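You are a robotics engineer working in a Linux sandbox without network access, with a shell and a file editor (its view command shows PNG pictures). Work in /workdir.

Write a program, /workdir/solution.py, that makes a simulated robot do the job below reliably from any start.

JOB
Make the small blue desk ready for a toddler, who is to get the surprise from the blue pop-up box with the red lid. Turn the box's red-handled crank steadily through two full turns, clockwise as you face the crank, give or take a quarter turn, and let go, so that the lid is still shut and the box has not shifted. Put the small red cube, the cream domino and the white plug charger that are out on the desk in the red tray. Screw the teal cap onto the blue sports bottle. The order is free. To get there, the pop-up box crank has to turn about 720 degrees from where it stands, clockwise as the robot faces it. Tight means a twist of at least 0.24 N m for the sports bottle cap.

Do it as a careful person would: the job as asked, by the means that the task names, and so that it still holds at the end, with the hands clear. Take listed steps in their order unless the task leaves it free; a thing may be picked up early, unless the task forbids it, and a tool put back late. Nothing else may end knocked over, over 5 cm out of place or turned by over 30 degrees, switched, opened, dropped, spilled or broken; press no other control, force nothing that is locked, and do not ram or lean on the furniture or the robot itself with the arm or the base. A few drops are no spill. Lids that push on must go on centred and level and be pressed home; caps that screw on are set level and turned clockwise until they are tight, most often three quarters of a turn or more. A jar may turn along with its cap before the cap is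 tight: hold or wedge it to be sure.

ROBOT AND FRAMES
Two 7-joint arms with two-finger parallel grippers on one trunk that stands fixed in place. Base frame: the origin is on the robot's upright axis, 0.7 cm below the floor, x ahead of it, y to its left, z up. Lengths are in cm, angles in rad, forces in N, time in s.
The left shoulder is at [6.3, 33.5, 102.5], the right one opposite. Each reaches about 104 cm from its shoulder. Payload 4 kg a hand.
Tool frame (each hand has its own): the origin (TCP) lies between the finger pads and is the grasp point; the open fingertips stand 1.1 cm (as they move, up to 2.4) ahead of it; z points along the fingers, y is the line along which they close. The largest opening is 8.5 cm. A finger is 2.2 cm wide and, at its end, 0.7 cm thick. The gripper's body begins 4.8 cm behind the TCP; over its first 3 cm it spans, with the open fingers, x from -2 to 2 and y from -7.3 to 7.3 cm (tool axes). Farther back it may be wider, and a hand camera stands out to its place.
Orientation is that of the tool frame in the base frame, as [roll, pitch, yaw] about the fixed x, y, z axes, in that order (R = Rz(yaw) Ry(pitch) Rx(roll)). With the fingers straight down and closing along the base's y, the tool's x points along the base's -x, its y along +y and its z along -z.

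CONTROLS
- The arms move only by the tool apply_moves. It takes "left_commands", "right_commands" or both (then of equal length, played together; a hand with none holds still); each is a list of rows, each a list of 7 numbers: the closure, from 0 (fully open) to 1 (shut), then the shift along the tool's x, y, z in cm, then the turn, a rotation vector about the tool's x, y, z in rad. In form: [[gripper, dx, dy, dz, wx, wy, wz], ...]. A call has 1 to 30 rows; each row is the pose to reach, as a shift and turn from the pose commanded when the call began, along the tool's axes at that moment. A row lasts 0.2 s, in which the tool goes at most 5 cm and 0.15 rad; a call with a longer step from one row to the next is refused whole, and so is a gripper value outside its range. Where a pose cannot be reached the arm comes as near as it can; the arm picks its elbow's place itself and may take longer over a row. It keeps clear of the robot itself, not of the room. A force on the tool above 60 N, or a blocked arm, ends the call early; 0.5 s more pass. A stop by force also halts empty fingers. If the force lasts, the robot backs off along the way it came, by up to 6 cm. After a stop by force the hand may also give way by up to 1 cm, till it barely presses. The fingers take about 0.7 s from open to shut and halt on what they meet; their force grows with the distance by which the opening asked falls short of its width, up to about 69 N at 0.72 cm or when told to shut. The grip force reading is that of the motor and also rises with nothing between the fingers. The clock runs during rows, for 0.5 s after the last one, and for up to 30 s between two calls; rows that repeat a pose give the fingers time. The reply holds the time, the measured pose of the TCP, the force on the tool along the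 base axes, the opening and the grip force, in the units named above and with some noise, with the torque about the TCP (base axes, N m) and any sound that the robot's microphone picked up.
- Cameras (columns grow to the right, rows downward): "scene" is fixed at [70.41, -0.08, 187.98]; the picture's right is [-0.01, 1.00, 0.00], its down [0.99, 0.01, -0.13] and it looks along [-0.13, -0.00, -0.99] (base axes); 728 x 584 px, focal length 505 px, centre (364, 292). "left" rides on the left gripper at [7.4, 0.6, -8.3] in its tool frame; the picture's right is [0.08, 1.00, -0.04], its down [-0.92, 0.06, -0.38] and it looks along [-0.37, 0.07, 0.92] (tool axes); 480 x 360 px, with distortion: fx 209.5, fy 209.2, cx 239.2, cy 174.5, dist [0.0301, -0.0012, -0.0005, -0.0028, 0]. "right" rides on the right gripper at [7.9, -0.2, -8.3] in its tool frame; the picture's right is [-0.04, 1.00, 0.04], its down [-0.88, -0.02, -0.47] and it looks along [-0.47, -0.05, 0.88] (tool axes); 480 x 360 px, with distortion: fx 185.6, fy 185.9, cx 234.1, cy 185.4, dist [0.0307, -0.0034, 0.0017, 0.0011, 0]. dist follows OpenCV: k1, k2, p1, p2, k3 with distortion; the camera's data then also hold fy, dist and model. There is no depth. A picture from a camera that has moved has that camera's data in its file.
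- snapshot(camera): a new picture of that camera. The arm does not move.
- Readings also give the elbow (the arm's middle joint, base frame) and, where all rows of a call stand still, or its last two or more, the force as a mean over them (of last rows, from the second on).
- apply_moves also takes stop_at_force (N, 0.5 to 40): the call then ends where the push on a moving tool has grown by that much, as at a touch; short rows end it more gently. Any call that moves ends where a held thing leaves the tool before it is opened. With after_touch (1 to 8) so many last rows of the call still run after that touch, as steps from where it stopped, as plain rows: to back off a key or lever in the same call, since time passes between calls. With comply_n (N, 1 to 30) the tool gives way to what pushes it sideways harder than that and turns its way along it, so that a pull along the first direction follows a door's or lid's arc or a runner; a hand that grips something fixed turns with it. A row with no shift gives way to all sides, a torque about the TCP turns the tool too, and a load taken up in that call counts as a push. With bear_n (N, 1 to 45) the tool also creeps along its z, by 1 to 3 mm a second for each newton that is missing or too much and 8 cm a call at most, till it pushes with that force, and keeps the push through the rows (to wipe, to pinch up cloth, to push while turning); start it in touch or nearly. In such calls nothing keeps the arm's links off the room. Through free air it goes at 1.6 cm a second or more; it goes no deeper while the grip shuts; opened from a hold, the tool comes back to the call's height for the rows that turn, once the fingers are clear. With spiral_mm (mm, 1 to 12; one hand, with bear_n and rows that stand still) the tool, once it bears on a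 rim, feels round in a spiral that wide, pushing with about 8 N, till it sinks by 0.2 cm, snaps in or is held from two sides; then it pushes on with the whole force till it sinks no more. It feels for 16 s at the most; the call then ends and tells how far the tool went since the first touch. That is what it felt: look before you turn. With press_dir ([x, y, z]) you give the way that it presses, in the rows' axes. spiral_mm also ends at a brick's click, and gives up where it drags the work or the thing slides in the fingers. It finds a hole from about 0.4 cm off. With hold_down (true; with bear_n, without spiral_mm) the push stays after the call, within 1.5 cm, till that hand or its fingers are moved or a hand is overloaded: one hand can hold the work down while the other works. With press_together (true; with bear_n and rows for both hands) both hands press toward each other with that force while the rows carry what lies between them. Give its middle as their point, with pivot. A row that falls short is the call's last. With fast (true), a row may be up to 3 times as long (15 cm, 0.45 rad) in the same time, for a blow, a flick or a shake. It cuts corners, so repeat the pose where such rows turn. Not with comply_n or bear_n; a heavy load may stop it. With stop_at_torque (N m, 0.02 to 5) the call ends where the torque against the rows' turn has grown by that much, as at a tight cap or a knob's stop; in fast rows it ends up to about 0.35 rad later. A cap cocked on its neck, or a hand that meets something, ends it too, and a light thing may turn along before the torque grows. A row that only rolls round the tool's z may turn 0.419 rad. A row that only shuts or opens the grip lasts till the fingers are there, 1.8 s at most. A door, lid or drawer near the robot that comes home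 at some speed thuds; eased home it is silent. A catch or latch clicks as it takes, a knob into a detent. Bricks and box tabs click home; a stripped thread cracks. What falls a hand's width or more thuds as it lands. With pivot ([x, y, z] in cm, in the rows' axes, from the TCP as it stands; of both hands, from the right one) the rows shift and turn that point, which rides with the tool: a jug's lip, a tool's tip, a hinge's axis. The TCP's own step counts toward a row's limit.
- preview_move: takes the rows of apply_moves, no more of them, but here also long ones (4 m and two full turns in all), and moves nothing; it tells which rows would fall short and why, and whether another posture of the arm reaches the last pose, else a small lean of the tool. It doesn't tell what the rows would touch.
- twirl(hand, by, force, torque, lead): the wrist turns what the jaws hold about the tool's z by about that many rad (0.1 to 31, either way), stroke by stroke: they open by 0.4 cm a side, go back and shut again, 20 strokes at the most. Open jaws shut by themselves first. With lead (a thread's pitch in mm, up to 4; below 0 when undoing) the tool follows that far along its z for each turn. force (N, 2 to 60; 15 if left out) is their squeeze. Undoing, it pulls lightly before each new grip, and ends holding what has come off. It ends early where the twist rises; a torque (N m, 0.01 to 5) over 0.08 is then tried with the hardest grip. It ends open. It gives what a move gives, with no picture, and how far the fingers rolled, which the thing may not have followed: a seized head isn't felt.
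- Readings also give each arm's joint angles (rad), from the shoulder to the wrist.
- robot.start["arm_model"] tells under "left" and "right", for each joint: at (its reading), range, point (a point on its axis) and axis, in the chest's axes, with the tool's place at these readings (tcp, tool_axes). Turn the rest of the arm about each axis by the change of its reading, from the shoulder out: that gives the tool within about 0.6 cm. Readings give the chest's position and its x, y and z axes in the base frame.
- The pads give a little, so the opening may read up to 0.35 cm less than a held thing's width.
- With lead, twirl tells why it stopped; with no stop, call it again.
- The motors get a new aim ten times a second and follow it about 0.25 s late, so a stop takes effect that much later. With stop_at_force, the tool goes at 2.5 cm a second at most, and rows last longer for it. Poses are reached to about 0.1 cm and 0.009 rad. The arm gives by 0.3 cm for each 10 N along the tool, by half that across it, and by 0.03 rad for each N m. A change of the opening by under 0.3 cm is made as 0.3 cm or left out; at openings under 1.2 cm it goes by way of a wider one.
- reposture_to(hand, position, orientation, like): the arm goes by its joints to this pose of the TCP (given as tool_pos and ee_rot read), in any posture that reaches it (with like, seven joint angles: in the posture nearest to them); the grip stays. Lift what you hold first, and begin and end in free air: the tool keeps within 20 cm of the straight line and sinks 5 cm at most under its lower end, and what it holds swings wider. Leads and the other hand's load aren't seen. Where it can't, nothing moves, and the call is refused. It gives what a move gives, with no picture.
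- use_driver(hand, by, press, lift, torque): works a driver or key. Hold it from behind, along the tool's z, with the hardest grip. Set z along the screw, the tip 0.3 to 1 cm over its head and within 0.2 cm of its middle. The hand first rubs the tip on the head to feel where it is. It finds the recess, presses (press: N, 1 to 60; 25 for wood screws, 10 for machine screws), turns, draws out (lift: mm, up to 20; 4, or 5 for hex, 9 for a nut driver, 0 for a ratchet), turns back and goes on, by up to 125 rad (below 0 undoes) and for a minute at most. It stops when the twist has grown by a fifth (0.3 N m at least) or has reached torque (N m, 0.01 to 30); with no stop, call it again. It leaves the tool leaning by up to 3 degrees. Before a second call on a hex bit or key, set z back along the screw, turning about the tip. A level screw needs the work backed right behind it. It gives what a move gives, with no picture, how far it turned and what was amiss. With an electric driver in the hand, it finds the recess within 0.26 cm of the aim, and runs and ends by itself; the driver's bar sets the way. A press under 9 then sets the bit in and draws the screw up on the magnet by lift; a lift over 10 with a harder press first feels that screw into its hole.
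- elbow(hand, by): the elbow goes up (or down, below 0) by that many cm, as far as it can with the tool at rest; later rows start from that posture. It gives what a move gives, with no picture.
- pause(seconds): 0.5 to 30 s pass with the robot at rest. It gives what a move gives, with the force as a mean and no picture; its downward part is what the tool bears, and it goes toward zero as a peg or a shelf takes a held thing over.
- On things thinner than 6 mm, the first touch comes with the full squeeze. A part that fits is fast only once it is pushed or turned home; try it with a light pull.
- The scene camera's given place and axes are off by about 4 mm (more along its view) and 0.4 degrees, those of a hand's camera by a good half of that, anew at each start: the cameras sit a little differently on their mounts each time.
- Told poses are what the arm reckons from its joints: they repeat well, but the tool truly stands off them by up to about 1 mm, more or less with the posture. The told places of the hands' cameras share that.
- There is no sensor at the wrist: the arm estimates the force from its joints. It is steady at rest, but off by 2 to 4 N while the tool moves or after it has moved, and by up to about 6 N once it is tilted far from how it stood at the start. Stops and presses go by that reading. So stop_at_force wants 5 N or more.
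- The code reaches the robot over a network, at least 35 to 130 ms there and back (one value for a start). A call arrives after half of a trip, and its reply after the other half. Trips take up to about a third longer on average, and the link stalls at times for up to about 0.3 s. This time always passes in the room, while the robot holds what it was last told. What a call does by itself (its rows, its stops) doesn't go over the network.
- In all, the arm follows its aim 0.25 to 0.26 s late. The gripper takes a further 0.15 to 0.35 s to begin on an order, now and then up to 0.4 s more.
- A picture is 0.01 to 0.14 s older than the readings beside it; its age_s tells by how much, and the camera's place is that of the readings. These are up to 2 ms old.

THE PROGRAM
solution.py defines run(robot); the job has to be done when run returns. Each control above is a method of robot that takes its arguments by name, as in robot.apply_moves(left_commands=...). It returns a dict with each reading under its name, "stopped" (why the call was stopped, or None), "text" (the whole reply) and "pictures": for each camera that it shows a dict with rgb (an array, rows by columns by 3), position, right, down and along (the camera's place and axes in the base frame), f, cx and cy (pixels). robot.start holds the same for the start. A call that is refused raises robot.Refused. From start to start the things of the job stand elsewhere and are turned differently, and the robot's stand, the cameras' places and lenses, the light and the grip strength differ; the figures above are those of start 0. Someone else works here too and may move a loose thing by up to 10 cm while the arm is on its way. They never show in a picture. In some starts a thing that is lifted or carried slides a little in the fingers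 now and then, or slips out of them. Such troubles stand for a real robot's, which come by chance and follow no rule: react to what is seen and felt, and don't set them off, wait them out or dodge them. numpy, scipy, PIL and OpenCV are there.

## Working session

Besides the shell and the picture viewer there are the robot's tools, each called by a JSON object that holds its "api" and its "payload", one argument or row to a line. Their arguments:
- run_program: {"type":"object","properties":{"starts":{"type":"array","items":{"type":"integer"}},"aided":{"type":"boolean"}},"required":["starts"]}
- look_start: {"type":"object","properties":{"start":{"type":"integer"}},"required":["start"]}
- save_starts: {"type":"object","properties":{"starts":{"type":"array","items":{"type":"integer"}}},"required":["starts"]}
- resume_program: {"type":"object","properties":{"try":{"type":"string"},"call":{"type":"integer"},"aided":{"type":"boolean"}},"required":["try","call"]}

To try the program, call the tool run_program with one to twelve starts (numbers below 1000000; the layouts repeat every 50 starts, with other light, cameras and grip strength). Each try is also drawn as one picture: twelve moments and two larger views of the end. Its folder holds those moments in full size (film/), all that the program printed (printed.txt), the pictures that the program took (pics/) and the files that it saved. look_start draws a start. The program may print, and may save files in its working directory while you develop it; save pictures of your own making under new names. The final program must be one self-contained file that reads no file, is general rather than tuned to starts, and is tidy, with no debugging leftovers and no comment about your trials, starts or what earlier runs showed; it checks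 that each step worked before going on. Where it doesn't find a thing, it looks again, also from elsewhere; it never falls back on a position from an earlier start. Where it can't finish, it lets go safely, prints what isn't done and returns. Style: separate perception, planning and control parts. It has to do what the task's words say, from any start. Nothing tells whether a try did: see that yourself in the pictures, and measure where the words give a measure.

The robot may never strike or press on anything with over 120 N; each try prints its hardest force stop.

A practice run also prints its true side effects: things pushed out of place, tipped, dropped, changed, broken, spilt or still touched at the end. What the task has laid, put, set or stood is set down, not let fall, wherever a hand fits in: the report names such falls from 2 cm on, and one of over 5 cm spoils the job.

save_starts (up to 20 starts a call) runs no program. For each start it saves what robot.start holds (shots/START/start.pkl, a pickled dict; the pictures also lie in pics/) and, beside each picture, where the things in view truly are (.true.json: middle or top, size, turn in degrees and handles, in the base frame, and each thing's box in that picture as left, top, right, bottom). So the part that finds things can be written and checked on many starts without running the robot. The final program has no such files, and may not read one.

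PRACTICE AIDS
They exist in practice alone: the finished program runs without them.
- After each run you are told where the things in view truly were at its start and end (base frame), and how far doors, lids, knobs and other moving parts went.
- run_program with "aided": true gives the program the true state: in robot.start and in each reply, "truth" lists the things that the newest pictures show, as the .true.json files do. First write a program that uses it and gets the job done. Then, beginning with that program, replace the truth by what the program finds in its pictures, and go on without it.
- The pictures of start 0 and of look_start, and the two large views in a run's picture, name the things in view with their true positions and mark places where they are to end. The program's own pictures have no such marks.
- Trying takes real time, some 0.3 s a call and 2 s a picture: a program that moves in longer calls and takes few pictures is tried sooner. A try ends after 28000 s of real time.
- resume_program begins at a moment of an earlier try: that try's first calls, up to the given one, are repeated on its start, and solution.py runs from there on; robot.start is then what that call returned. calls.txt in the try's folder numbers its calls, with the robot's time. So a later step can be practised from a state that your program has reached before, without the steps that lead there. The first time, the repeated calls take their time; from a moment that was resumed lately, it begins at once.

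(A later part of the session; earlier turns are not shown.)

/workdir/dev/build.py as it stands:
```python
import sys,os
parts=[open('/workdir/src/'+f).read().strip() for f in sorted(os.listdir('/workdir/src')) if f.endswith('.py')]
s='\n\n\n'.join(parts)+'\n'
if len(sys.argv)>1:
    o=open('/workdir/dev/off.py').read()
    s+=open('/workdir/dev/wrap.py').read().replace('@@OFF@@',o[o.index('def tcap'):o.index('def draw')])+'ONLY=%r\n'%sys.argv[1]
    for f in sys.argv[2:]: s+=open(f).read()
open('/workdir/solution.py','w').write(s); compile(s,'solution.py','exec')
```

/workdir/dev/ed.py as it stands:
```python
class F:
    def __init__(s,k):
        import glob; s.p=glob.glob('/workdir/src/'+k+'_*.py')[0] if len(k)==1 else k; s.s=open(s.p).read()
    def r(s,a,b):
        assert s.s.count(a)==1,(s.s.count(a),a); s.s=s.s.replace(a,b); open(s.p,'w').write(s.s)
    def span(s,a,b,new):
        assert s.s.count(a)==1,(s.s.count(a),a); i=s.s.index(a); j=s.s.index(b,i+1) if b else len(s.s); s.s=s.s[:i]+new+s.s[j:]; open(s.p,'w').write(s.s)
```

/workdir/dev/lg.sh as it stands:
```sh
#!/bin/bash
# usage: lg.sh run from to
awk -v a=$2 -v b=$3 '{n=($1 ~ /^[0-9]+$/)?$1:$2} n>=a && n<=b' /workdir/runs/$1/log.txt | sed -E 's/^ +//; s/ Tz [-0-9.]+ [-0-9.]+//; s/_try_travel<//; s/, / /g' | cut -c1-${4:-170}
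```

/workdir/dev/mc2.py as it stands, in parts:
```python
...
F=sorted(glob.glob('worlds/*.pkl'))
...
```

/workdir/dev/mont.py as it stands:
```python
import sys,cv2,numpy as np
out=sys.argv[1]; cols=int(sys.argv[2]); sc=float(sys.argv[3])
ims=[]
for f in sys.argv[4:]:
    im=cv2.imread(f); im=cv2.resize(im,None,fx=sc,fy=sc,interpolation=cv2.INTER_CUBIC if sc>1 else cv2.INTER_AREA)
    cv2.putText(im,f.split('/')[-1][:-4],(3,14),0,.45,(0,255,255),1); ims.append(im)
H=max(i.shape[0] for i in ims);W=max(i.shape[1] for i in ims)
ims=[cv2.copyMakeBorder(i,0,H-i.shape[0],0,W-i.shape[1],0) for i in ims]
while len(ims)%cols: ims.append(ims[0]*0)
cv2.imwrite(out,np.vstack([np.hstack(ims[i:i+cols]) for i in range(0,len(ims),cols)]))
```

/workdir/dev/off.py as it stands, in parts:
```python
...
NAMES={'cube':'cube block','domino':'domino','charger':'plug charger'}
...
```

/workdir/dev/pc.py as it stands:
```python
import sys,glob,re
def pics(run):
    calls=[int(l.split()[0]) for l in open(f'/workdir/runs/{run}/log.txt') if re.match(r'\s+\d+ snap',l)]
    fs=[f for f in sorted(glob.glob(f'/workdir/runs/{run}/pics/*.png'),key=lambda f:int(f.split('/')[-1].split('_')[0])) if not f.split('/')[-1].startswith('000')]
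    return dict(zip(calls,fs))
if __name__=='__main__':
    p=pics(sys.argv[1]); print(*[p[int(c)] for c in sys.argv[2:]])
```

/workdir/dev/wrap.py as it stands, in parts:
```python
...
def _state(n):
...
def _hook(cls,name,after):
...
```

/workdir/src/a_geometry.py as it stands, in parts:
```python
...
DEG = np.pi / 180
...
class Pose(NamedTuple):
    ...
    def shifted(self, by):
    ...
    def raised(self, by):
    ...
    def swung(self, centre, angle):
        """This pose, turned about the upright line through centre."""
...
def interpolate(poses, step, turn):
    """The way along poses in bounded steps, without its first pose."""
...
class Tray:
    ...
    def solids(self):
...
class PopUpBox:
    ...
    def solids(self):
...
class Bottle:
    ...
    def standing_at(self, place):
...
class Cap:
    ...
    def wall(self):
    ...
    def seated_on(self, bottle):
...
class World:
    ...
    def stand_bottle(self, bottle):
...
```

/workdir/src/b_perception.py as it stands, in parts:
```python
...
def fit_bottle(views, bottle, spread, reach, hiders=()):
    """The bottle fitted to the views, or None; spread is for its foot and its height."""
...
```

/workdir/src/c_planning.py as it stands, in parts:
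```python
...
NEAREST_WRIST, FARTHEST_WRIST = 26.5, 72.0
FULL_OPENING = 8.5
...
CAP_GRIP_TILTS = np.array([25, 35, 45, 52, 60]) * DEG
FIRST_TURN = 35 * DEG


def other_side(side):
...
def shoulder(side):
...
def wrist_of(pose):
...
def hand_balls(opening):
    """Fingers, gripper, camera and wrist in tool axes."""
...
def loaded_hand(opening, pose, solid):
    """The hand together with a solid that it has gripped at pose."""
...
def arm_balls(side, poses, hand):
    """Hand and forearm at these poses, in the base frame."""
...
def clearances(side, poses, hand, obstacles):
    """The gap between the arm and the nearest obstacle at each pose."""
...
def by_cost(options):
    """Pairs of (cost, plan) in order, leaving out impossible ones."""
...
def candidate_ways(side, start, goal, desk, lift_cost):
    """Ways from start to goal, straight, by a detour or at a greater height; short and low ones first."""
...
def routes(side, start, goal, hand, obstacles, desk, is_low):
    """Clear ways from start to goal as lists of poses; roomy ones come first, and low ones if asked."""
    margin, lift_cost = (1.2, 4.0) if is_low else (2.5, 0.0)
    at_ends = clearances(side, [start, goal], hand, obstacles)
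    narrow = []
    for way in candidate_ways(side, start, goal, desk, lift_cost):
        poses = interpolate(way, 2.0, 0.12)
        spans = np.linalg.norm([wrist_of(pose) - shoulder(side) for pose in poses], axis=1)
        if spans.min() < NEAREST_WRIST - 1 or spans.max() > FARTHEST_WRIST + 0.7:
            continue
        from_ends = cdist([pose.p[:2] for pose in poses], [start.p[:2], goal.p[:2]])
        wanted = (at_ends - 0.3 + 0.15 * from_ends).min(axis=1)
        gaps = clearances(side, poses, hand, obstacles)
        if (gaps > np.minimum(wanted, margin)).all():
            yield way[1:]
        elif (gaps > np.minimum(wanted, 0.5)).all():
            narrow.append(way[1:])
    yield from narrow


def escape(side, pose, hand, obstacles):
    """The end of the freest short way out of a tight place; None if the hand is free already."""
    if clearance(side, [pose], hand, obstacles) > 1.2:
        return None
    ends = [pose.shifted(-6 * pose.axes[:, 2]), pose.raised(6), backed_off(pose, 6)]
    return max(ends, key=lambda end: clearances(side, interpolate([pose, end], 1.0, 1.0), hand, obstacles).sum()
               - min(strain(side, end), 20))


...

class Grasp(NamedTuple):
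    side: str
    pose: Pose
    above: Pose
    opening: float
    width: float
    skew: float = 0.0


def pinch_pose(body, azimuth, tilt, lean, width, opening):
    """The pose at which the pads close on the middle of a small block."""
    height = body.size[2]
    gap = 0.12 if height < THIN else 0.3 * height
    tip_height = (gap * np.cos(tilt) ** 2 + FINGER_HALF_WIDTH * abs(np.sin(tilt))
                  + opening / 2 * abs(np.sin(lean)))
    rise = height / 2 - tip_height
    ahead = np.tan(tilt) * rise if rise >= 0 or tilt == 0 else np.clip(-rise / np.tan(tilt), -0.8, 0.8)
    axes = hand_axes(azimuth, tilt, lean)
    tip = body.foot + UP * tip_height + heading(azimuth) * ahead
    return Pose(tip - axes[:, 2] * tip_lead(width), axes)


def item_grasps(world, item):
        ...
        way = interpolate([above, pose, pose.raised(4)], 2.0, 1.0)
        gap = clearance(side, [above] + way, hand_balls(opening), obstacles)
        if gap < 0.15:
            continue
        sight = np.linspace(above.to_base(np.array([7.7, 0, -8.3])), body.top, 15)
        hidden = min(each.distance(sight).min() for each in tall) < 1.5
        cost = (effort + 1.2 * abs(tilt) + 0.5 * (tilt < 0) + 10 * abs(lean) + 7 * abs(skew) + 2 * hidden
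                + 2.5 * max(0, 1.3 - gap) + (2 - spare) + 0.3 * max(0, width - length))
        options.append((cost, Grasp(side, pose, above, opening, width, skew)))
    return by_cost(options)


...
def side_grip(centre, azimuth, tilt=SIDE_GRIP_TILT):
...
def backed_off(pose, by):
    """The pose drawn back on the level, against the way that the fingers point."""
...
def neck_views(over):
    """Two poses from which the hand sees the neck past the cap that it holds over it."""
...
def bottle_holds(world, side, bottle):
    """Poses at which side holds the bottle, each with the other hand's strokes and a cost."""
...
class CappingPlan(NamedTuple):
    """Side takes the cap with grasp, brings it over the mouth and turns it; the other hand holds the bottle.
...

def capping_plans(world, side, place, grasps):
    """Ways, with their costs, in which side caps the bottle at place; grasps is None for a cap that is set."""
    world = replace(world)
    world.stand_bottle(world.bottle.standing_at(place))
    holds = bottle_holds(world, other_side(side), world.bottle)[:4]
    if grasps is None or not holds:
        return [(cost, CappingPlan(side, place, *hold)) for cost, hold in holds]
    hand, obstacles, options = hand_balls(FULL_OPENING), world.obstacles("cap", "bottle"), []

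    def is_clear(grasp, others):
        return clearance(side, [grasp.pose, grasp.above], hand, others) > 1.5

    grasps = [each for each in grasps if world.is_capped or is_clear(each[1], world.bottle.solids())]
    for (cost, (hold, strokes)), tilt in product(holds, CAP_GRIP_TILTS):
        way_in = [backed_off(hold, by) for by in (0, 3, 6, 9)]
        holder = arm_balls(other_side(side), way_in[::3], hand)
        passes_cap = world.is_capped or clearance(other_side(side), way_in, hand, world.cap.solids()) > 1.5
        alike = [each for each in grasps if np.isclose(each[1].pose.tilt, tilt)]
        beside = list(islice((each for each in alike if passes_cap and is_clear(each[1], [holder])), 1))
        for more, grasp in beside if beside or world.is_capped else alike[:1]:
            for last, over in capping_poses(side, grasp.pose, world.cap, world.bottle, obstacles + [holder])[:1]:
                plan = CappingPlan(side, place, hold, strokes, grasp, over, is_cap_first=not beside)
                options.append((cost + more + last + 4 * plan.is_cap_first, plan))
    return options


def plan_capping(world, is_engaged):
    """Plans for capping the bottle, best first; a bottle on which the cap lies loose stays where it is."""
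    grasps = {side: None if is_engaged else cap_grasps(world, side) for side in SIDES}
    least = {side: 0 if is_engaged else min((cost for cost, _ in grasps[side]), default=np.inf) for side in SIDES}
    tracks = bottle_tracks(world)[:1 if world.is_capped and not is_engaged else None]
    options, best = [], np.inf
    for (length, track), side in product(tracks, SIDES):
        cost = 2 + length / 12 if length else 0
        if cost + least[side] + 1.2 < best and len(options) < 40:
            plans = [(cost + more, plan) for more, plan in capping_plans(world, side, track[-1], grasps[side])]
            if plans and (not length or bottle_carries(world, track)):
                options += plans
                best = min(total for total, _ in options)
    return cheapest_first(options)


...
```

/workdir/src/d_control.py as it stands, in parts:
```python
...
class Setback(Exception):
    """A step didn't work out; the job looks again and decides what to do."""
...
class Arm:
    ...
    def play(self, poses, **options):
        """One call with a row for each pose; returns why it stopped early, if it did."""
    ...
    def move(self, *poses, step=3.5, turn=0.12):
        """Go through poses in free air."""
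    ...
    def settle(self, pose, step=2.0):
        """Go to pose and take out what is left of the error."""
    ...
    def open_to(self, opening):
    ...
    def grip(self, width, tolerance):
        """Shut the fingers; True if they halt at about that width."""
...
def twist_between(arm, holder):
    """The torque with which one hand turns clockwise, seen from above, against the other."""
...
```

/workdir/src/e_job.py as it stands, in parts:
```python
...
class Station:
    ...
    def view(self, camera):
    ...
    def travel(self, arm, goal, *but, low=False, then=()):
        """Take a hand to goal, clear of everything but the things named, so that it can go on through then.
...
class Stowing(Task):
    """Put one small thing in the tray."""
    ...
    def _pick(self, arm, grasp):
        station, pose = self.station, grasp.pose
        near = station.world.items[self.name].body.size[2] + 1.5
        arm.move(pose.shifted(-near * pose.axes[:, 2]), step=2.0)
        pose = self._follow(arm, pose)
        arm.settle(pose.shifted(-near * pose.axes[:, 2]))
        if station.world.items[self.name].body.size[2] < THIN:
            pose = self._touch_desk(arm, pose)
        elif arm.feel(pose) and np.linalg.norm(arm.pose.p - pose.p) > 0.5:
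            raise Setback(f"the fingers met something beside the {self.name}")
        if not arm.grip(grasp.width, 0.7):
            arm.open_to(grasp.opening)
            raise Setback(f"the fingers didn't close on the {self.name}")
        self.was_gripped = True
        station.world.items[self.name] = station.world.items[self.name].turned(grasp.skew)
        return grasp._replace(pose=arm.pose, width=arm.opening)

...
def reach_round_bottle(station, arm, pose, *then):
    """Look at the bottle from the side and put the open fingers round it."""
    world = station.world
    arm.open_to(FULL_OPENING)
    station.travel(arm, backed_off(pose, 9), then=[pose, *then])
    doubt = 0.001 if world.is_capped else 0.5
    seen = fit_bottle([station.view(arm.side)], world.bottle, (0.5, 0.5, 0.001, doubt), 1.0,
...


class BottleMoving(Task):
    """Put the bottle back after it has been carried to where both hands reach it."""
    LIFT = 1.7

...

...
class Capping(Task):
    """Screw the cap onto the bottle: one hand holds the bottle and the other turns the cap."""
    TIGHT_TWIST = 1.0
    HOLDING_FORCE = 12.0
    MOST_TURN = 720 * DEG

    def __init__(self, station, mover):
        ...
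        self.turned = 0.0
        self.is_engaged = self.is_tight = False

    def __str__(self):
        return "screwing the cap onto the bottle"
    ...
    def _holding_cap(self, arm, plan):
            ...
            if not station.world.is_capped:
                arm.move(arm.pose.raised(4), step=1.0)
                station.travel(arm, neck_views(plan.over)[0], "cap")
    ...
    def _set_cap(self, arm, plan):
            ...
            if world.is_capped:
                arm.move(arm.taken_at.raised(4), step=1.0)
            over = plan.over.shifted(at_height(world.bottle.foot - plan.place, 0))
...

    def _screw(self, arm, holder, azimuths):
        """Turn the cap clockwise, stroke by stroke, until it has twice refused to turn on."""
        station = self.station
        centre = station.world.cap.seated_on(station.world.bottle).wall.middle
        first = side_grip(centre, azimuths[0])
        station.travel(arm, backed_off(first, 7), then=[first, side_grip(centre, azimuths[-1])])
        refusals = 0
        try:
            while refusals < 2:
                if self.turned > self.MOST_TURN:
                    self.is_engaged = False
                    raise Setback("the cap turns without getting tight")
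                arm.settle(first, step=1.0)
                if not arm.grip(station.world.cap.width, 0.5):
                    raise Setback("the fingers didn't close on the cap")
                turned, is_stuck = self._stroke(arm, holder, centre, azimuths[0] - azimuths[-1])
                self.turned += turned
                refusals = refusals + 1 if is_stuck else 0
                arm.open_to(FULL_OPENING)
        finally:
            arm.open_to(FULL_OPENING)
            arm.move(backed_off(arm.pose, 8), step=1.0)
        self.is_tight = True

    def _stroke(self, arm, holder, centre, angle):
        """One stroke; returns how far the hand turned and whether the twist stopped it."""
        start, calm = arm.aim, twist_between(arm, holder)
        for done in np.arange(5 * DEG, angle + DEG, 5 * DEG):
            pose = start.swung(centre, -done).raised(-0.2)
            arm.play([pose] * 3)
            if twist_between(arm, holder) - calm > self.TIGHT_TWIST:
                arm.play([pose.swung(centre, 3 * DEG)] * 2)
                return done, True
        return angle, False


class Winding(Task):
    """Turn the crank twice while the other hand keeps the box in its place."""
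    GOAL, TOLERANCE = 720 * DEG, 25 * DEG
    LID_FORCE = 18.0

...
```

View /workdir/runs/023_start100/film.png

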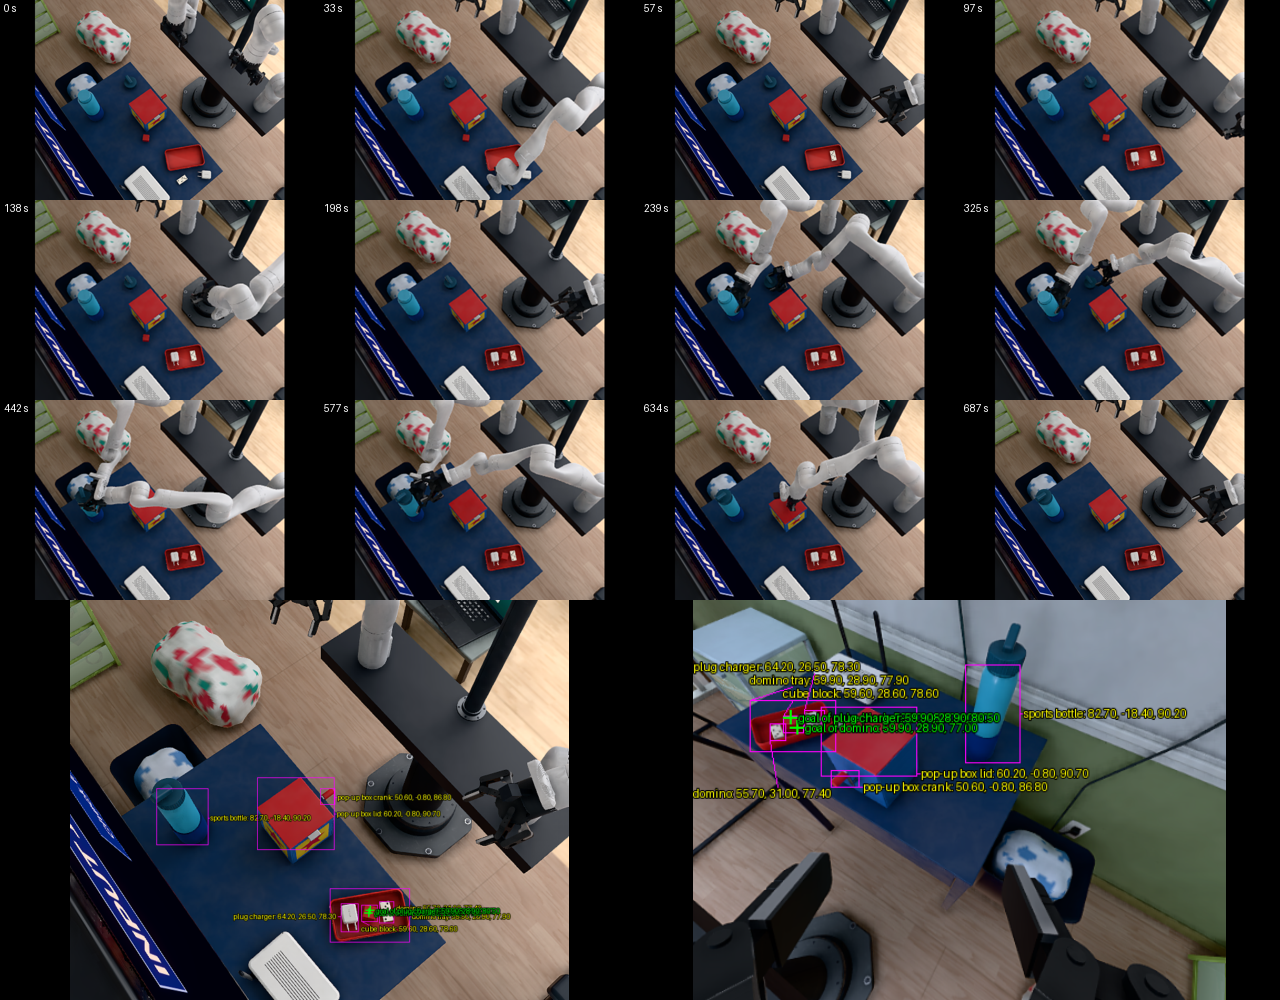

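```bash
cd /workdir && dev/lg.sh 023_start100 61 72 | cut -c1-160; dev/lg.sh 023_start100 80 92 | cut -c1-160;  dev/lg.sh 023_start100 106 130 | cut -c1-190; grep -B2 -A3 -E "SHORT|REFUSED" runs/023_start104/log.txt | cut -c1-260
```

```text
61 L open_to<_approach<_transfer t 112.8 [38.0 30.62 117.04] F [1.6 0.0 0.8] w 6.6 0.1  
62 L reposture<travel<_approach<_transfer t 121.5 [45.0 16.69 118.59] F [0.2 1.2 1.6] w 6.6 0.1 J 0.0 0.3 0.0 1.2 -0.5 1.8 -1.3 E 142 
64 L move<travel<_approach t 124.6 [70.76 13.33 86.8] F [1.5 -1.2 0.7] w 6.6 0.0 J 0.1 1.2 0.0 0.5 -0.5 1.6 -1.2 E 117 
65 snap left view<_approach<_transfer
66 L move<_pick<_transfer t 126.0 [70.07 12.01 84.06] F [2.2 -0.4 -0.1] w 6.6 0.1  
67 snap left view<_follow<_pick
# 67 _follow (no truth)
68 L move<settle<_pick t 126.9 [69.96 11.9 84.11] F [2.2 0.1 0.2] w 6.6 0.0  
69 L feel<_pick t 129.6 [69.41 9.63 79.89] F [1.1 1.7 1.2] w 6.6 0.0  
70 L grip<_pick<_transfer t 131.5 [69.42 9.65 79.93] F [0.7 1.4 1.0] w 4.36 29.5  
71 L open_to<_pick<_transfer t 132.7 [69.42 9.65 79.92] F [0.9 1.5 0.9] w 6.64 0.1  
!! 71 _pick the fingers didn't close on the cube
!! 71 attempt the fingers didn't close on the cube
72 L move<rest<stand_back t 134.3 [70.15 12.64 85.2] F [0.4 -0.2 -0.2] w 6.64 0.0  
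80 L open_to<_approach<_transfer t 155.3 [37.98 30.58 117.01] F [3.2 -0.6 2.0] w 6.24 0.1  
81 L reposture<travel<_approach<_transfer t 163.0 [45.0 16.7 118.64] F [0.7 0.8 -0.6] w 6.24 0.0 J -0.0 0.3 -0.0 1.3 -0.6 1.7 -1.0 E 143 
83 L move<travel<_approach t 166.1 [70.06 13.6 87.27] F [1.6 -1.3 0.5] w 6.24 0.0 J 0.0 1.1 -0.0 0.7 -0.6 1.4 -0.8 E 121 
84 snap left view<_approach<_transfer
85 L move<_pick<_transfer t 167.2 [69.23 12.05 84.81] F [1.5 0.7 0.7] w 6.24 0.1  
86 snap left view<_follow<_pick
# 86 _follow (no truth)
87 L move<settle<_pick t 168.2 [69.17 12.1 84.67] F [0.6 -1.1 1.4] w 6.24 0.0  
88 L feel<_pick t 170.7 [68.85 9.35 80.6] F [0.8 -0.3 2.8] w 6.24 0.0  
89 L grip<_pick<_transfer t 172.6 [68.87 9.35 80.71] F [1.3 -1.4 4.2] w 3.64 29.6  
# 89 _pick 0.0s cube left az 61 tilt 32 w 3.64 of 6.2
90 L move<_transfer t 174.0 [68.84 9.35 83.89] F [0.9 1.1 -0.5] w 3.64 29.5  
92 L move<travel<_set_down t 177.7 [58.95 28.55 84.29] F [1.8 -0.6 1.7] w 3.64 28.9 J -0.1 0.6 -0.0 2.1 -1.8 0.2 -0.5 E 138 
106 R reposture<travel<reach_round_bottle<reach_ro t 212.3 [62.05 -13.26 118.58] F [2.0 0.8 -5.7] w 8.53 0.1 J 0.3 0.2 -0.0 2.2 0.2 -0.8 -0.1 E 143 
108 R move<travel<reach_round_bottle t 215.0 [74.32 -22.59 90.1] F [1.4 1.8 -6.0] w 8.53 0.1 J 0.0 1.1 0.1 2.0 0.4 -1.4 -0.1 E 123 
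109 snap right view<reach_round_bottle<reach_round_bottle<_
110 R move<settle<reach_round_bottle<reach_round_b t 216.1 [77.3 -20.94 90.65] F [0.5 2.4 -5.5] w 8.53 0.0  
111 R move<reach_round_bottle<reach_round_bottle<_ t 218.5 [82.81 -18.64 90.53] F [0.7 2.6 -4.1] w 8.53 0.1  
# 111 reach_round az 22 tilt 86 1 
112 R grip<_holding_bottle<__enter__<enter_context t 220.2 [82.8 -18.67 90.62] F [0.4 2.0 -4.2] w 7.56 29.4  
113 R pressing_down<__enter__<_holding_bottle<__en t 222.4 [82.91 -18.62 90.6] F [-2.6 0.5 12.5] w 7.56 29.9  
114 L reposture<travel<_pick_cap<_holding_cap t 225.5 [54.93 16.7 118.63] F [1.8 0.7 1.9] w 8.48 0.0 J 0.2 -0.1 0.0 2.0 -1.0 0.4 1.1 E 144 
116 L move<travel<_pick_cap t 233.8 [53.59 -20.32 85.18] F [2.5 1.4 2.9] w 8.48 0.1 J 1.2 0.9 0.3 1.8 -0.7 -0.5 0.2 E 128 
117 snap left view<_pick_cap<_holding_cap<__enter__
118 L move<settle<_pick_cap t 235.5 [53.4 -20.4 85.14] F [2.0 0.2 3.9] w 8.48 0.1  
119 L feel<_pick_cap t 239.1 [56.46 -21.97 78.67] F [0.5 0.9 4.5] w 8.48 0.0  
120 L grip<_pick_cap<_holding_cap t 240.8 [56.44 -21.94 78.72] F [1.7 0.0 4.1] w 7.12 30.0  
# 120 _pick_cap (no truth)
121 L move<_holding_cap<__enter__<enter_context t 242.3 [56.36 -21.87 82.76] F [1.0 0.4 1.1] w 7.12 29.9  
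122 L feel<_lower_load<_put_back t 253.7 [56.42 -21.93 78.72] F [1.4 -0.4 4.9] w 7.12 29.9  
123 L open_to<_lower_load<_put_back<carrying t 254.9 [56.38 -21.92 78.62] F [2.7 0.4 3.2] w 8.53 0.1  
124 R pressing_down<__exit__<_holding_bottle<__exi t 255.9 [82.98 -18.57 90.63] F [2.5 3.9 -1.9] w 7.56 29.7  
125 R open_to<_holding_bottle<__exit__<__exit__ t 257.5 [82.96 -18.58 90.61] F [1.4 3.3 -6.6] w 8.53 0.0  
126 R move<_holding_bottle<__exit__<__exit__ t 259.9 [74.5 -22.25 90.22] F [3.3 3.5 -4.7] w 8.53 0.0  
128 R move<rest<_holding_bottle t 262.7 [61.99 -33.18 118.71] F [1.5 3.1 -5.6] w 8.53 0.0 J -0.3 0.2 0.1 2.2 1.0 -1.1 -0.7 E 143 
129 R reposture<rest<_holding_bottle<__exit__<__ex t 270.6 [38.05 -29.4 117.03] F [1.0 2.1 -4.0] w 8.53 0.1 J -0.6 -0.4 0.0 2.2 -0.9 1.1 1.4 E 140 
!! 129 attempt there is no clear way for the left hand
130 L move<rest<stand_back t 272.0 [51.86 -19.52 81.58] F [2.1 -0.3 1.7] w 8.53 0.0  
# 214 _stroke 0.0s 10 True 
    215 R open_to<_screw t 374.6 [76.81, -25.04, 104.38] F [1.8, -0.6, -1.6] Tz 0.33 -0.22 w 8.51 0.2  
    215 SHORT right hand out of reach, approached as far as the arm can: row 1 (row 1: the arm can't take that pose from this posture; short by 0.0 cm and 0.052 rad)
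    216 R move<settle<_screw t 375.6 [77.02, -24.93, 104.4] F [2.1, -1.2, -1.5] Tz 0.3 -0.03 w 8.51 0.0  
    217 R move<settle<_screw t 376.5 [76.96, -25.02, 104.43] F [2.5, -0.9, -0.7] Tz 0.35 -0.06 w 8.51 0.2  
    218 R grip<_screw t 378.6 [77.03, -25.02, 104.46] F [4.2, -0.8, 1.1] Tz 0.19 -0.04 w 7.13 82.3  
--
    248 L move<carry_to t 439.9 [60.33, -34.25, 104.32] F [1.4, -1.1, 0.8] Tz 0.52 -0.12 w 8.51 0.1  
    250 L move<_try_travel<rest<carry_to t 443.4 [54.97, 9.93, 118.94] F [1.4, -1.2, -1.2] Tz 0.43 0.0 w 8.51 0.0 J 0.5 0.0 0.3 2.2 0.9 -0.7 -0.7 E 144 
    251 reposture_to REFUSED it found no way there; nothing moved
    252 L move<rest<carry_to t 445.9 [38.02, 17.55, 117.0] F [2.1, -0.8, -0.6] Tz 0.31 -0.04 w 8.51 0.1  
# 252 carry_to 0.3s cap - bot -
# 252 attempt 0.3s putting the bottle back
```

```bash
cd /workdir && python3 dev/mont.py v/a.png 4 0.9 $(python3 dev/pc.py 023_start100 65 67 84 86) $(python3 dev/pc.py 023_start102 10 12) $(python3 dev/pc.py 023_start107 38 40) 2>&1 | tail -1; grep -E "^ +(8[0-9]|6[0-9]) snap" runs/023_start100/log.txt; grep -E "^ +(1[0-9]) snap" runs/023_start102/log.txt;  grep -E "^ +(3[0-9]|40) snap" runs/023_start107/log.txt
```

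```text
    60 snap right view<look_round<stand_back
    65 snap left view<_approach<_transfer
    67 snap left view<_follow<_pick
    84 snap left view<_approach<_transfer
    86 snap left view<_follow<_pick
    10 snap left view<_approach<_transfer
    12 snap left view<_follow<_pick
    17 snap scene view<look_round<stand_back
    18 snap left view<look_round<stand_back
    19 snap right view<look_round<stand_back
    31 snap scene view<look_round<stand_back
    32 snap left view<look_round<stand_back
    33 snap right view<look_round<stand_back
    38 snap left view<_approach<_transfer
    40 snap left view<_follow<_pick
```

View /workdir/v/a.png

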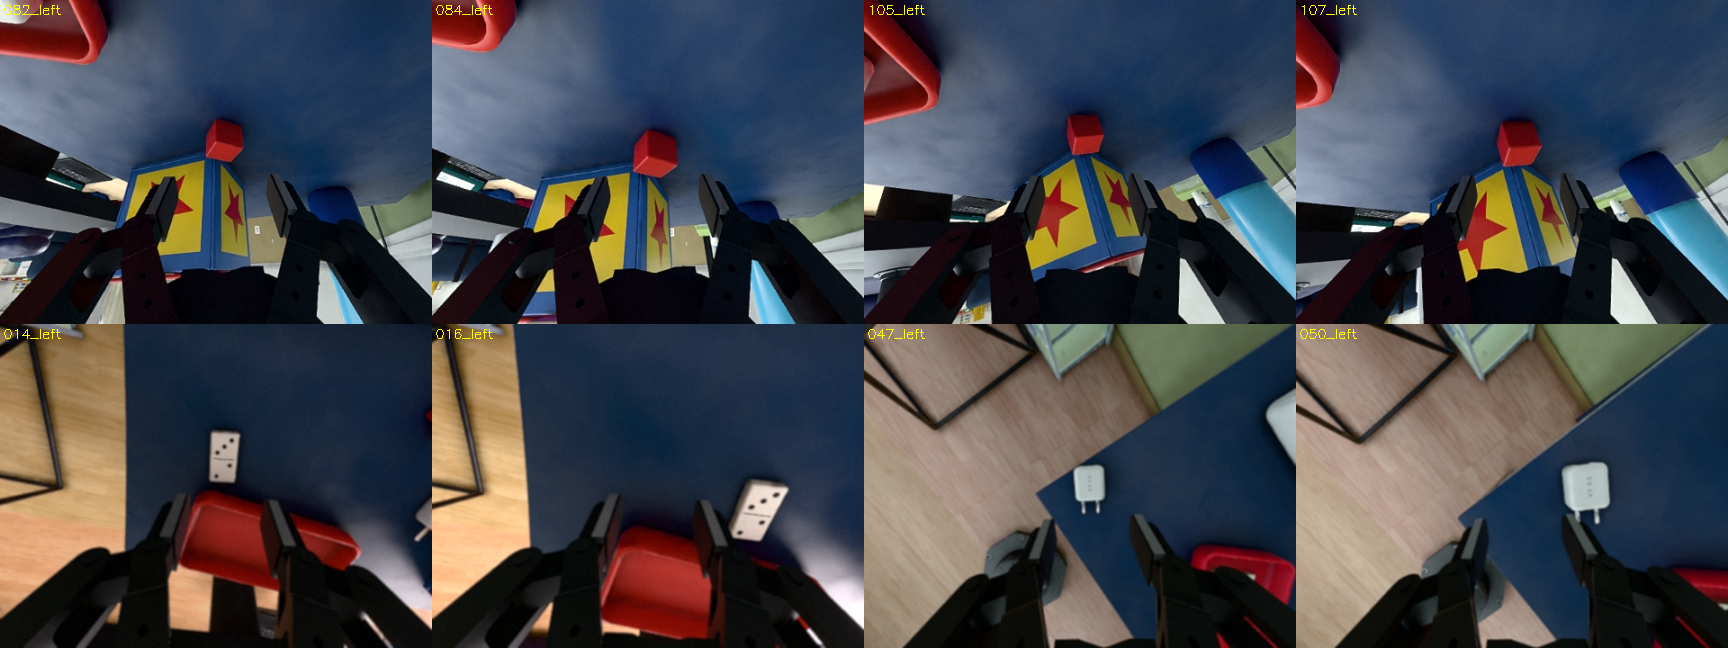

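```bash
cd /workdir && grep -E "_stroke" runs/023_start100/log.txt | sed -E 's/_stroke<_screw//; s/ t [0-9.]+ \[[^]]*\]//' | cut -c1-90 | tail -42; for r in runs/02[0-3]_*; do echo -n "$r "; grep -E "grip<_screw" $r/log.txt | awk '{printf "%s ", $NF}' | cut -c1-5 | tr '\n' ' '; grep -E "^#.*_stroke" $r/log.txt | awk '{printf "%s%s ", $5, ($6=="True"?"!":"")} END {print ""}'; done
```

```text
    234 L  F [-1.4, -1.4, 3.8] Tz -0.12 0.08 w 7.04 29.8  
    235 L  F [-1.3, -1.5, 4.1] Tz -0.14 -0.01 w 7.04 29.9  
    236 L  F [-2.1, -0.6, 4.6] Tz -0.14 -0.09 w 7.04 29.9  
    237 L  F [-2.4, -1.2, 4.7] Tz -0.28 -0.05 w 7.04 29.6  
    238 L  F [-0.8, -1.4, 4.7] Tz -0.4 -0.26 w 7.04 29.9  
    239 L  F [-2.1, -0.6, 5.5] Tz -0.41 -0.37 w 7.04 29.7  
    240 L  F [-1.4, -2.0, 4.4] Tz -0.4 -0.28 w 7.04 29.9  
# 240 _stroke 0.0s 40 False 
    244 L  F [2.4, -2.5, 5.9] Tz -0.19 -0.05 w 7.08 30.3  
    245 L  F [0.9, -3.1, 6.3] Tz -0.12 0.04 w 7.08 29.9  
    246 L  F [1.2, -3.0, 6.5] Tz -0.11 -0.11 w 7.08 30.2  
    247 L  F [0.8, -2.6, 7.2] Tz 0.01 -0.18 w 7.08 29.9  
    248 L  F [1.0, -3.1, 5.7] Tz -0.21 -0.24 w 7.08 30.2  
    249 L  F [0.3, -2.4, 7.6] Tz -0.1 -0.29 w 7.08 29.6  
    250 L  F [-1.4, -3.1, 5.4] Tz -0.02 -0.19 w 7.08 29.8  
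    251 L  F [0.6, -3.8, 7.6] Tz -0.02 -0.39 w 7.08 30.5  
# 251 _stroke 0.0s 40 False 
    255 L  F [2.3, -2.6, 5.4] Tz -0.18 0.18 w 6.96 29.6  
    256 L  F [1.5, -1.3, 5.3] Tz -0.19 -0.15 w 6.96 28.9  
    257 L  F [0.9, -1.5, 6.5] Tz -0.33 -0.13 w 6.96 29.3  
    258 L  F [2.5, -3.5, 8.1] Tz -0.36 -0.16 w 6.96 29.6  
    259 L  F [0.2, -2.0, 7.4] Tz -0.33 -0.29 w 6.96 29.3  
    260 L  F [1.0, -2.7, 6.5] Tz -0.29 -0.3 w 6.96 29.4  
    261 L  F [1.4, -3.4, 7.2] Tz -0.25 -0.33 w 6.96 29.1  
    262 L  F [-0.7, -3.9, 9.1] Tz -0.04 -0.12 w 6.96 29.5  
# 262 _stroke 0.0s 40 False 
    268 L  F [0.0, -2.1, 5.5] Tz -0.24 0.17 w 7.12 29.7  
    269 L  F [-0.2, -1.7, 5.2] Tz -0.33 -0.05 w 7.12 29.8  
    270 L  F [0.2, -4.3, 5.3] Tz -0.13 0.09 w 7.12 30.5  
    271 L  F [-2.5, -3.0, 5.6] Tz -0.33 0.15 w 7.12 29.8  
    272 L  F [-2.0, -1.3, 6.1] Tz -0.41 0.0 w 7.08 29.7  
    273 L  F [-1.0, -2.5, 5.2] Tz -0.46 -0.01 w 7.08 29.8  
    274 L  F [-0.9, -4.0, 5.1] Tz -0.38 0.11 w 7.08 29.7  
    275 L  F [-2.6, -3.2, 7.9] Tz -0.29 -0.16 w 7.08 30.0  
# 275 _stroke 0.0s 40 False 
    281 L  F [3.8, -3.4, 4.8] Tz -1.11 0.96 w 6.96 29.9  
    282 L  F [0.1, -4.1, 5.6] Tz -2.35 2.34 w 6.96 29.7  
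    283 L  F [-4.6, 0.6, 8.3] Tz -1.4 1.58 w 6.96 30.0  
# 283 _stroke 0.0s 10 True 
    289 L  F [-1.3, -2.2, 7.9] Tz -1.59 1.76 w 6.92 30.0  
    290 L  F [1.0, -4.9, 5.3] Tz -0.21 0.31 w 6.92 30.0  
# 290 _stroke 0.0s 5 True 
runs/020_start2 80.2  40 40 40 40 40 40 5! 5! 
runs/020_start3 38.4  40 40 40 40 40 40 5! 5! 
runs/020_start4 88.7  40 40 40 40 40 40! 5! 
runs/020_start5 67.8  40 40 40 40 40 40! 5! 
runs/020_start6 92.0  39 39 39 39 39 39 10! 5! 
runs/020_start7 56.4  40 40 40 40 40 40! 5! 
runs/021_start11 
runs/021_start13 58.6  39 39 39 39 39 39 10! 5! 
runs/021_start14 71.6  39 39 39 39 39 39 5! 5! 
runs/021_start15 30.8  40 40 40 40 40 40 5! 5! 
runs/021_start16 69.2  40 40 40 40 40 40! 5! 
runs/021_start9 83.1  39 39 39 39 39 40! 5! 
runs/022_start10 58.6  29 29 29 29 29 29 29 29 5! 5! 
runs/022_start11 85.8  39 39 39 39 39 40! 5! 
runs/022_start12 60.8  29 29 29 29 29 29 29 29 10! 5! 
runs/022_start17 79.0  40 40 40 40 40 40 5! 5! 
runs/022_start18 92.1  40 40 40 40 40 40 10! 5! 
runs/022_start19 85.7  20 20 20 20 20 20 20 20 20 20 20 20! 5! 
runs/022_start56 41.8  20 20 20 20 20 20 20 20 20 20 20 20 10! 10! 
runs/023_start100 29.9  40 40 40 40 40 40 10! 5! 
runs/023_start101 90.5  40 40 40 40 40 40! 5! 
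runs/023_start102 43.2  39 39 39 39 39 40! 10! 
runs/023_start103 37.2  39 39 39 39 39 39 5! 5! 
runs/023_start104 83.2  39 39 39 39 39 39 10! 5! 
runs/023_start105 58.1  40 40 40 40 40 35! 10! 
runs/023_start107 37.1  40 40 40 40 40 40 5! 5! 
runs/023_start108 67.6  40 40 40 40 40 40 5! 5! 
```

```bash
cd /workdir && cat > /tmp/e.py <<'EOF'
exec(open('/workdir/dev/ed.py').read())
c=F('c')
c.span('    narrow = []\n    for way in candidate_ways','def escape','''
    def keeps(gap, poses):
        from_ends = cdist([pose.p[:2] for pose in poses], [start.p[:2], goal.p[:2]])
        wanted = np.minimum((at_ends - 0.3 + 0.15 * from_ends).min(axis=1), gap)
        return (clearances(side, poses, hand, obstacles) > wanted).all()

    narrow = []
    for way in candidate_ways(side, start, goal, desk, lift_cost):
        poses = interpolate(way, 2.0, 0.12)
        spans = np.linalg.norm([wrist_of(pose) - shoulder(side) for pose in poses], axis=1)
        if spans.min() < NEAREST_WRIST - 1 or spans.max() > FARTHEST_WRIST + 0.7 or not keeps(0.5, poses[::5]):
            continue
        if keeps(margin, poses):
            yield way[1:]
        elif keeps(0.5, poses):
            narrow.append(way[1:])
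    yield from narrow


''')
c.span('class Grasp(NamedTuple)','def pinch_pose','''class Grasp(NamedTuple):
    """Fingers that come askew meet the thing at an opening that exceeds its width by excess."""
    side: str
    pose: Pose
    above: Pose
    opening: float
    width: float
    skew: float = 0.0
    excess: float = 0.0


''')
c.r('Grasp(side, pose, above, opening, width, skew)','Grasp(side, pose, above, opening, width, skew, opening - spare - width)')
c.span('def capping_plans','    hand, obstacles, options = hand_balls','''def capping_plans(world, side, grasps):
    """Ways, with their costs, in which side caps the bottle where it stands; grasps is None for a cap that is set."""
    place, holds = world.bottle.foot, bottle_holds(world, other_side(side), world.bottle)[:4]
    if grasps is None or not holds:
        return [(cost, CappingPlan(side, place, *hold)) for cost, hold in holds]
''')
c.r('''                options.append((cost + more + last + 4 * plan.is_cap_first, plan))
    return options
''','''                options.append((cost + more + last + 4 * plan.is_cap_first, plan))
    return list(islice((each for each in by_cost(options)[:6] if has_cap_route(world, each[1])), 2))
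''')
c.r('def capping_plans','''def has_cap_route(world, plan):
    """Whether the gripped cap can be brought to the bottle past the arm that holds it."""
    hand = loaded_hand(plan.grasp.width, plan.grasp.pose, world.cap.solids()[0])
    obstacles = world.obstacles("cap") + [world.desk]
    if not plan.is_cap_first:
        obstacles.append(arm_balls(other_side(plan.side), [plan.hold], hand_balls(FULL_OPENING)))
    start, goal = plan.grasp.pose.raised(CAP_LIFT), neck_views(plan.over)[0]
    return any(routes(plan.side, start, goal, hand, obstacles, world.desk, is_low=True))


def capping_plans''')
c.r('FIRST_TURN = 35 * DEG\n','CAP_LIFT = 4.0\nFIRST_TURN = 35 * DEG\n')
c.r('''        if cost + least[side] + 1.2 < best and len(options) < 40:
            plans = [(cost + more, plan) for more, plan in capping_plans(world, side, track[-1], grasps[side])]
''','''        if cost + least[side] + 1.2 < best and len(options) < 12:
            moved = replace(world)
            moved.stand_bottle(world.bottle.standing_at(track[-1]))
            plans = [(cost + more, plan) for more, plan in capping_plans(moved, side, grasps[side])]
''')
e=F('e')
e.r('if not arm.grip(grasp.width, 0.7):','if not arm.grip(grasp.width + grasp.excess / 2, 0.7 + grasp.excess / 2):')
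e.r('''        station.world.items[self.name] = station.world.items[self.name].turned(grasp.skew)
''','''        turned = np.interp(arm.opening - grasp.width, (0, grasp.excess), (grasp.skew, 0))
        station.world.items[self.name] = station.world.items[self.name].turned(turned)
''')
e.r('arm.move(arm.pose.raised(4), step=1.0)','arm.move(arm.pose.raised(CAP_LIFT), step=1.0)')
e.r('arm.taken_at.raised(4)','arm.taken_at.raised(CAP_LIFT)')
e.span('    doubt = 0.001 if world.is_capped else 0.5','class BottleMoving','''    for back in (6.5, 0.0):
        spread = (0.5, 0.5, 0.001, 0.5 if back and not world.is_capped else 0.001)
        hiders = [world.box.body] + (world.cap.solids() if world.is_capped else [])
        seen = fit_bottle([station.view(arm.side)], world.bottle, spread, 1.0, hiders)
        if seen is None:
            raise Setback("the bottle isn't where it was")
        pose = pose.shifted(seen.mouth - world.bottle.mouth)
        world.stand_bottle(seen)
        arm.move(backed_off(pose, back), step=0.7)


''')
e.r('''    TIGHT_TWIST = 1.0
    HOLDING_FORCE = 12.0
    MOST_TURN = 720 * DEG
''','''    TIGHT_TWIST, SLIPPING_TWIST = 1.0, 0.6
    HOLDING_FORCE = 12.0
    LEAST_TURN, MOST_TURN = 100 * DEG, 720 * DEG
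''')
e.r('self.is_engaged = self.is_tight = False\n\n    def __str__','self.is_engaged = self.is_tight = self.was_undone = False\n\n    def __str__')
e.span('    def _screw(','class Winding','''    def _screw(self, arm, holder, azimuths):
        """Tighten the cap; one that jams early may be cocked, so it is undone once to be set anew."""
        station = self.station
        centre = station.world.cap.seated_on(station.world.bottle).wall.middle
        first, last = (side_grip(centre, azimuth) for azimuth in (azimuths[0], azimuths[-1]))
        station.travel(arm, backed_off(first, 7), then=[first, last])
        try:
            self._tighten(arm, holder, first, azimuths[0] - azimuths[-1])
            if self.turned < self.LEAST_TURN and not self.was_undone:
                self.is_engaged, self.was_undone = False, True
                for _ in np.arange(0, self.turned + FIRST_TURN, azimuths[0] - azimuths[-1]):
                    with self._gripping_cap(arm, last):
                        arm.move(first, turn=0.05)
                raise Setback("the cap jammed early")
        finally:
            arm.move(backed_off(arm.pose, 8), step=1.0)
        self.is_tight = True

    @contextmanager
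    def _gripping_cap(self, arm, pose):
        arm.settle(pose, step=1.0)
        try:
            if not arm.grip(self.station.world.cap.width, 0.5):
                raise Setback("the fingers didn't close on the cap")
            yield
        finally:
            arm.open_to(FULL_OPENING)

    def _tighten(self, arm, holder, first, angle):
        """Turn the cap clockwise, stroke by stroke, until it sticks and a fresh grip doesn't turn it on."""
        was_stuck = False
        while self.turned < self.MOST_TURN:
            with self._gripping_cap(arm, first):
                turned, is_stuck = self._stroke(arm, holder, first.p, angle)
            self.turned += turned
            if was_stuck and is_stuck and turned < 22 * DEG:
                return
            was_stuck = is_stuck
        self.is_engaged = False
        raise Setback("the cap turns without getting tight")

    def _stroke(self, arm, holder, centre, angle):
        """One stroke; returns how far the hand turned and whether the cap stuck or the pads slipped on it."""
        start, calm, twists = arm.aim, twist_between(arm, holder), [0.0, 0.0]
        for done in np.arange(5 * DEG, angle + DEG, 5 * DEG):
            pose = start.swung(centre, -done).raised(-0.2)
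            arm.play([pose] * 3)
            twists.append(twist_between(arm, holder) - calm)
            if twists[-1] > self.TIGHT_TWIST or min(twists[-3:]) > self.SLIPPING_TWIST:
                arm.play([pose.swung(centre, 3 * DEG)] * 2)
                return done, True
        return angle, False


''')
EOF
python3 /tmp/e.py && cat > /tmp/force.py <<'EOF'

Capping.LEAST_TURN=400*DEG
_pl=Stowing._plan
def _fp(s):
    return (None,None) if s.attempts==0 and s.name=='cube' else _pl(s)
Stowing._plan=_fp
_hook(Stowing,'_push_free',lambda s,r,*a:str(r)+' '+_state(NAMES[s.name]))
EOF
python3 dev/build.py uc /tmp/force.py; export OMP_NUM_THREADS=1; time python3 dev/mc2.py '[2,13,52,79,83,106,144,174]+list(range(200,260))'; time python3 dev/mc.py 150
```

```text
Counter({'right+carry': 31, 'left': 15, 'right': 8, 'left+carry': 8, 'left+capfirst': 3, 'right+capfirst': 1, 'left+carry+capfirst': 1, 'right+carry+capfirst': 1}) 11.0
Counter({('tray', 'cube'): 87, ('tray', 'charger'): 27, ('tray', 'domino'): 19, ('NONE', 'cube'): 6, ('push', 'charger'): 4, ('push', 'cube'): 3, ('push', 'domino'): 2, ('NONE', 'domino'): 1, ('NONE', 'charger'): 1}) 6.6
11 NONE domino [9.4 2.4] 1.2 8.0 -61 2.7
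15 NONE cube [12.3 -2.7] 3.1 22.0 16 3.4
22 NONE charger [12.6  4.5] 2.4 9.3 -143 2.2
42 NONE cube [12.5  0.3] 3.4 13.5 79 2.1
47 NONE cube [11.1  1. ] 1.7 20.0 42 3.6
52 NONE cube [13.9  1.2] 5.5 13.2 46 2.1
72 NONE cube [11.4  2.6] 2.4 11.2 -79 2.6
130 NONE cube [11.1  0.7] 2.1 20.9 5 2.8
real	2m20.889s
user	4m29.286s
sys	0m0.233s

real	3m28.047s
user	6m41.802s
sys	0m0.199s
```

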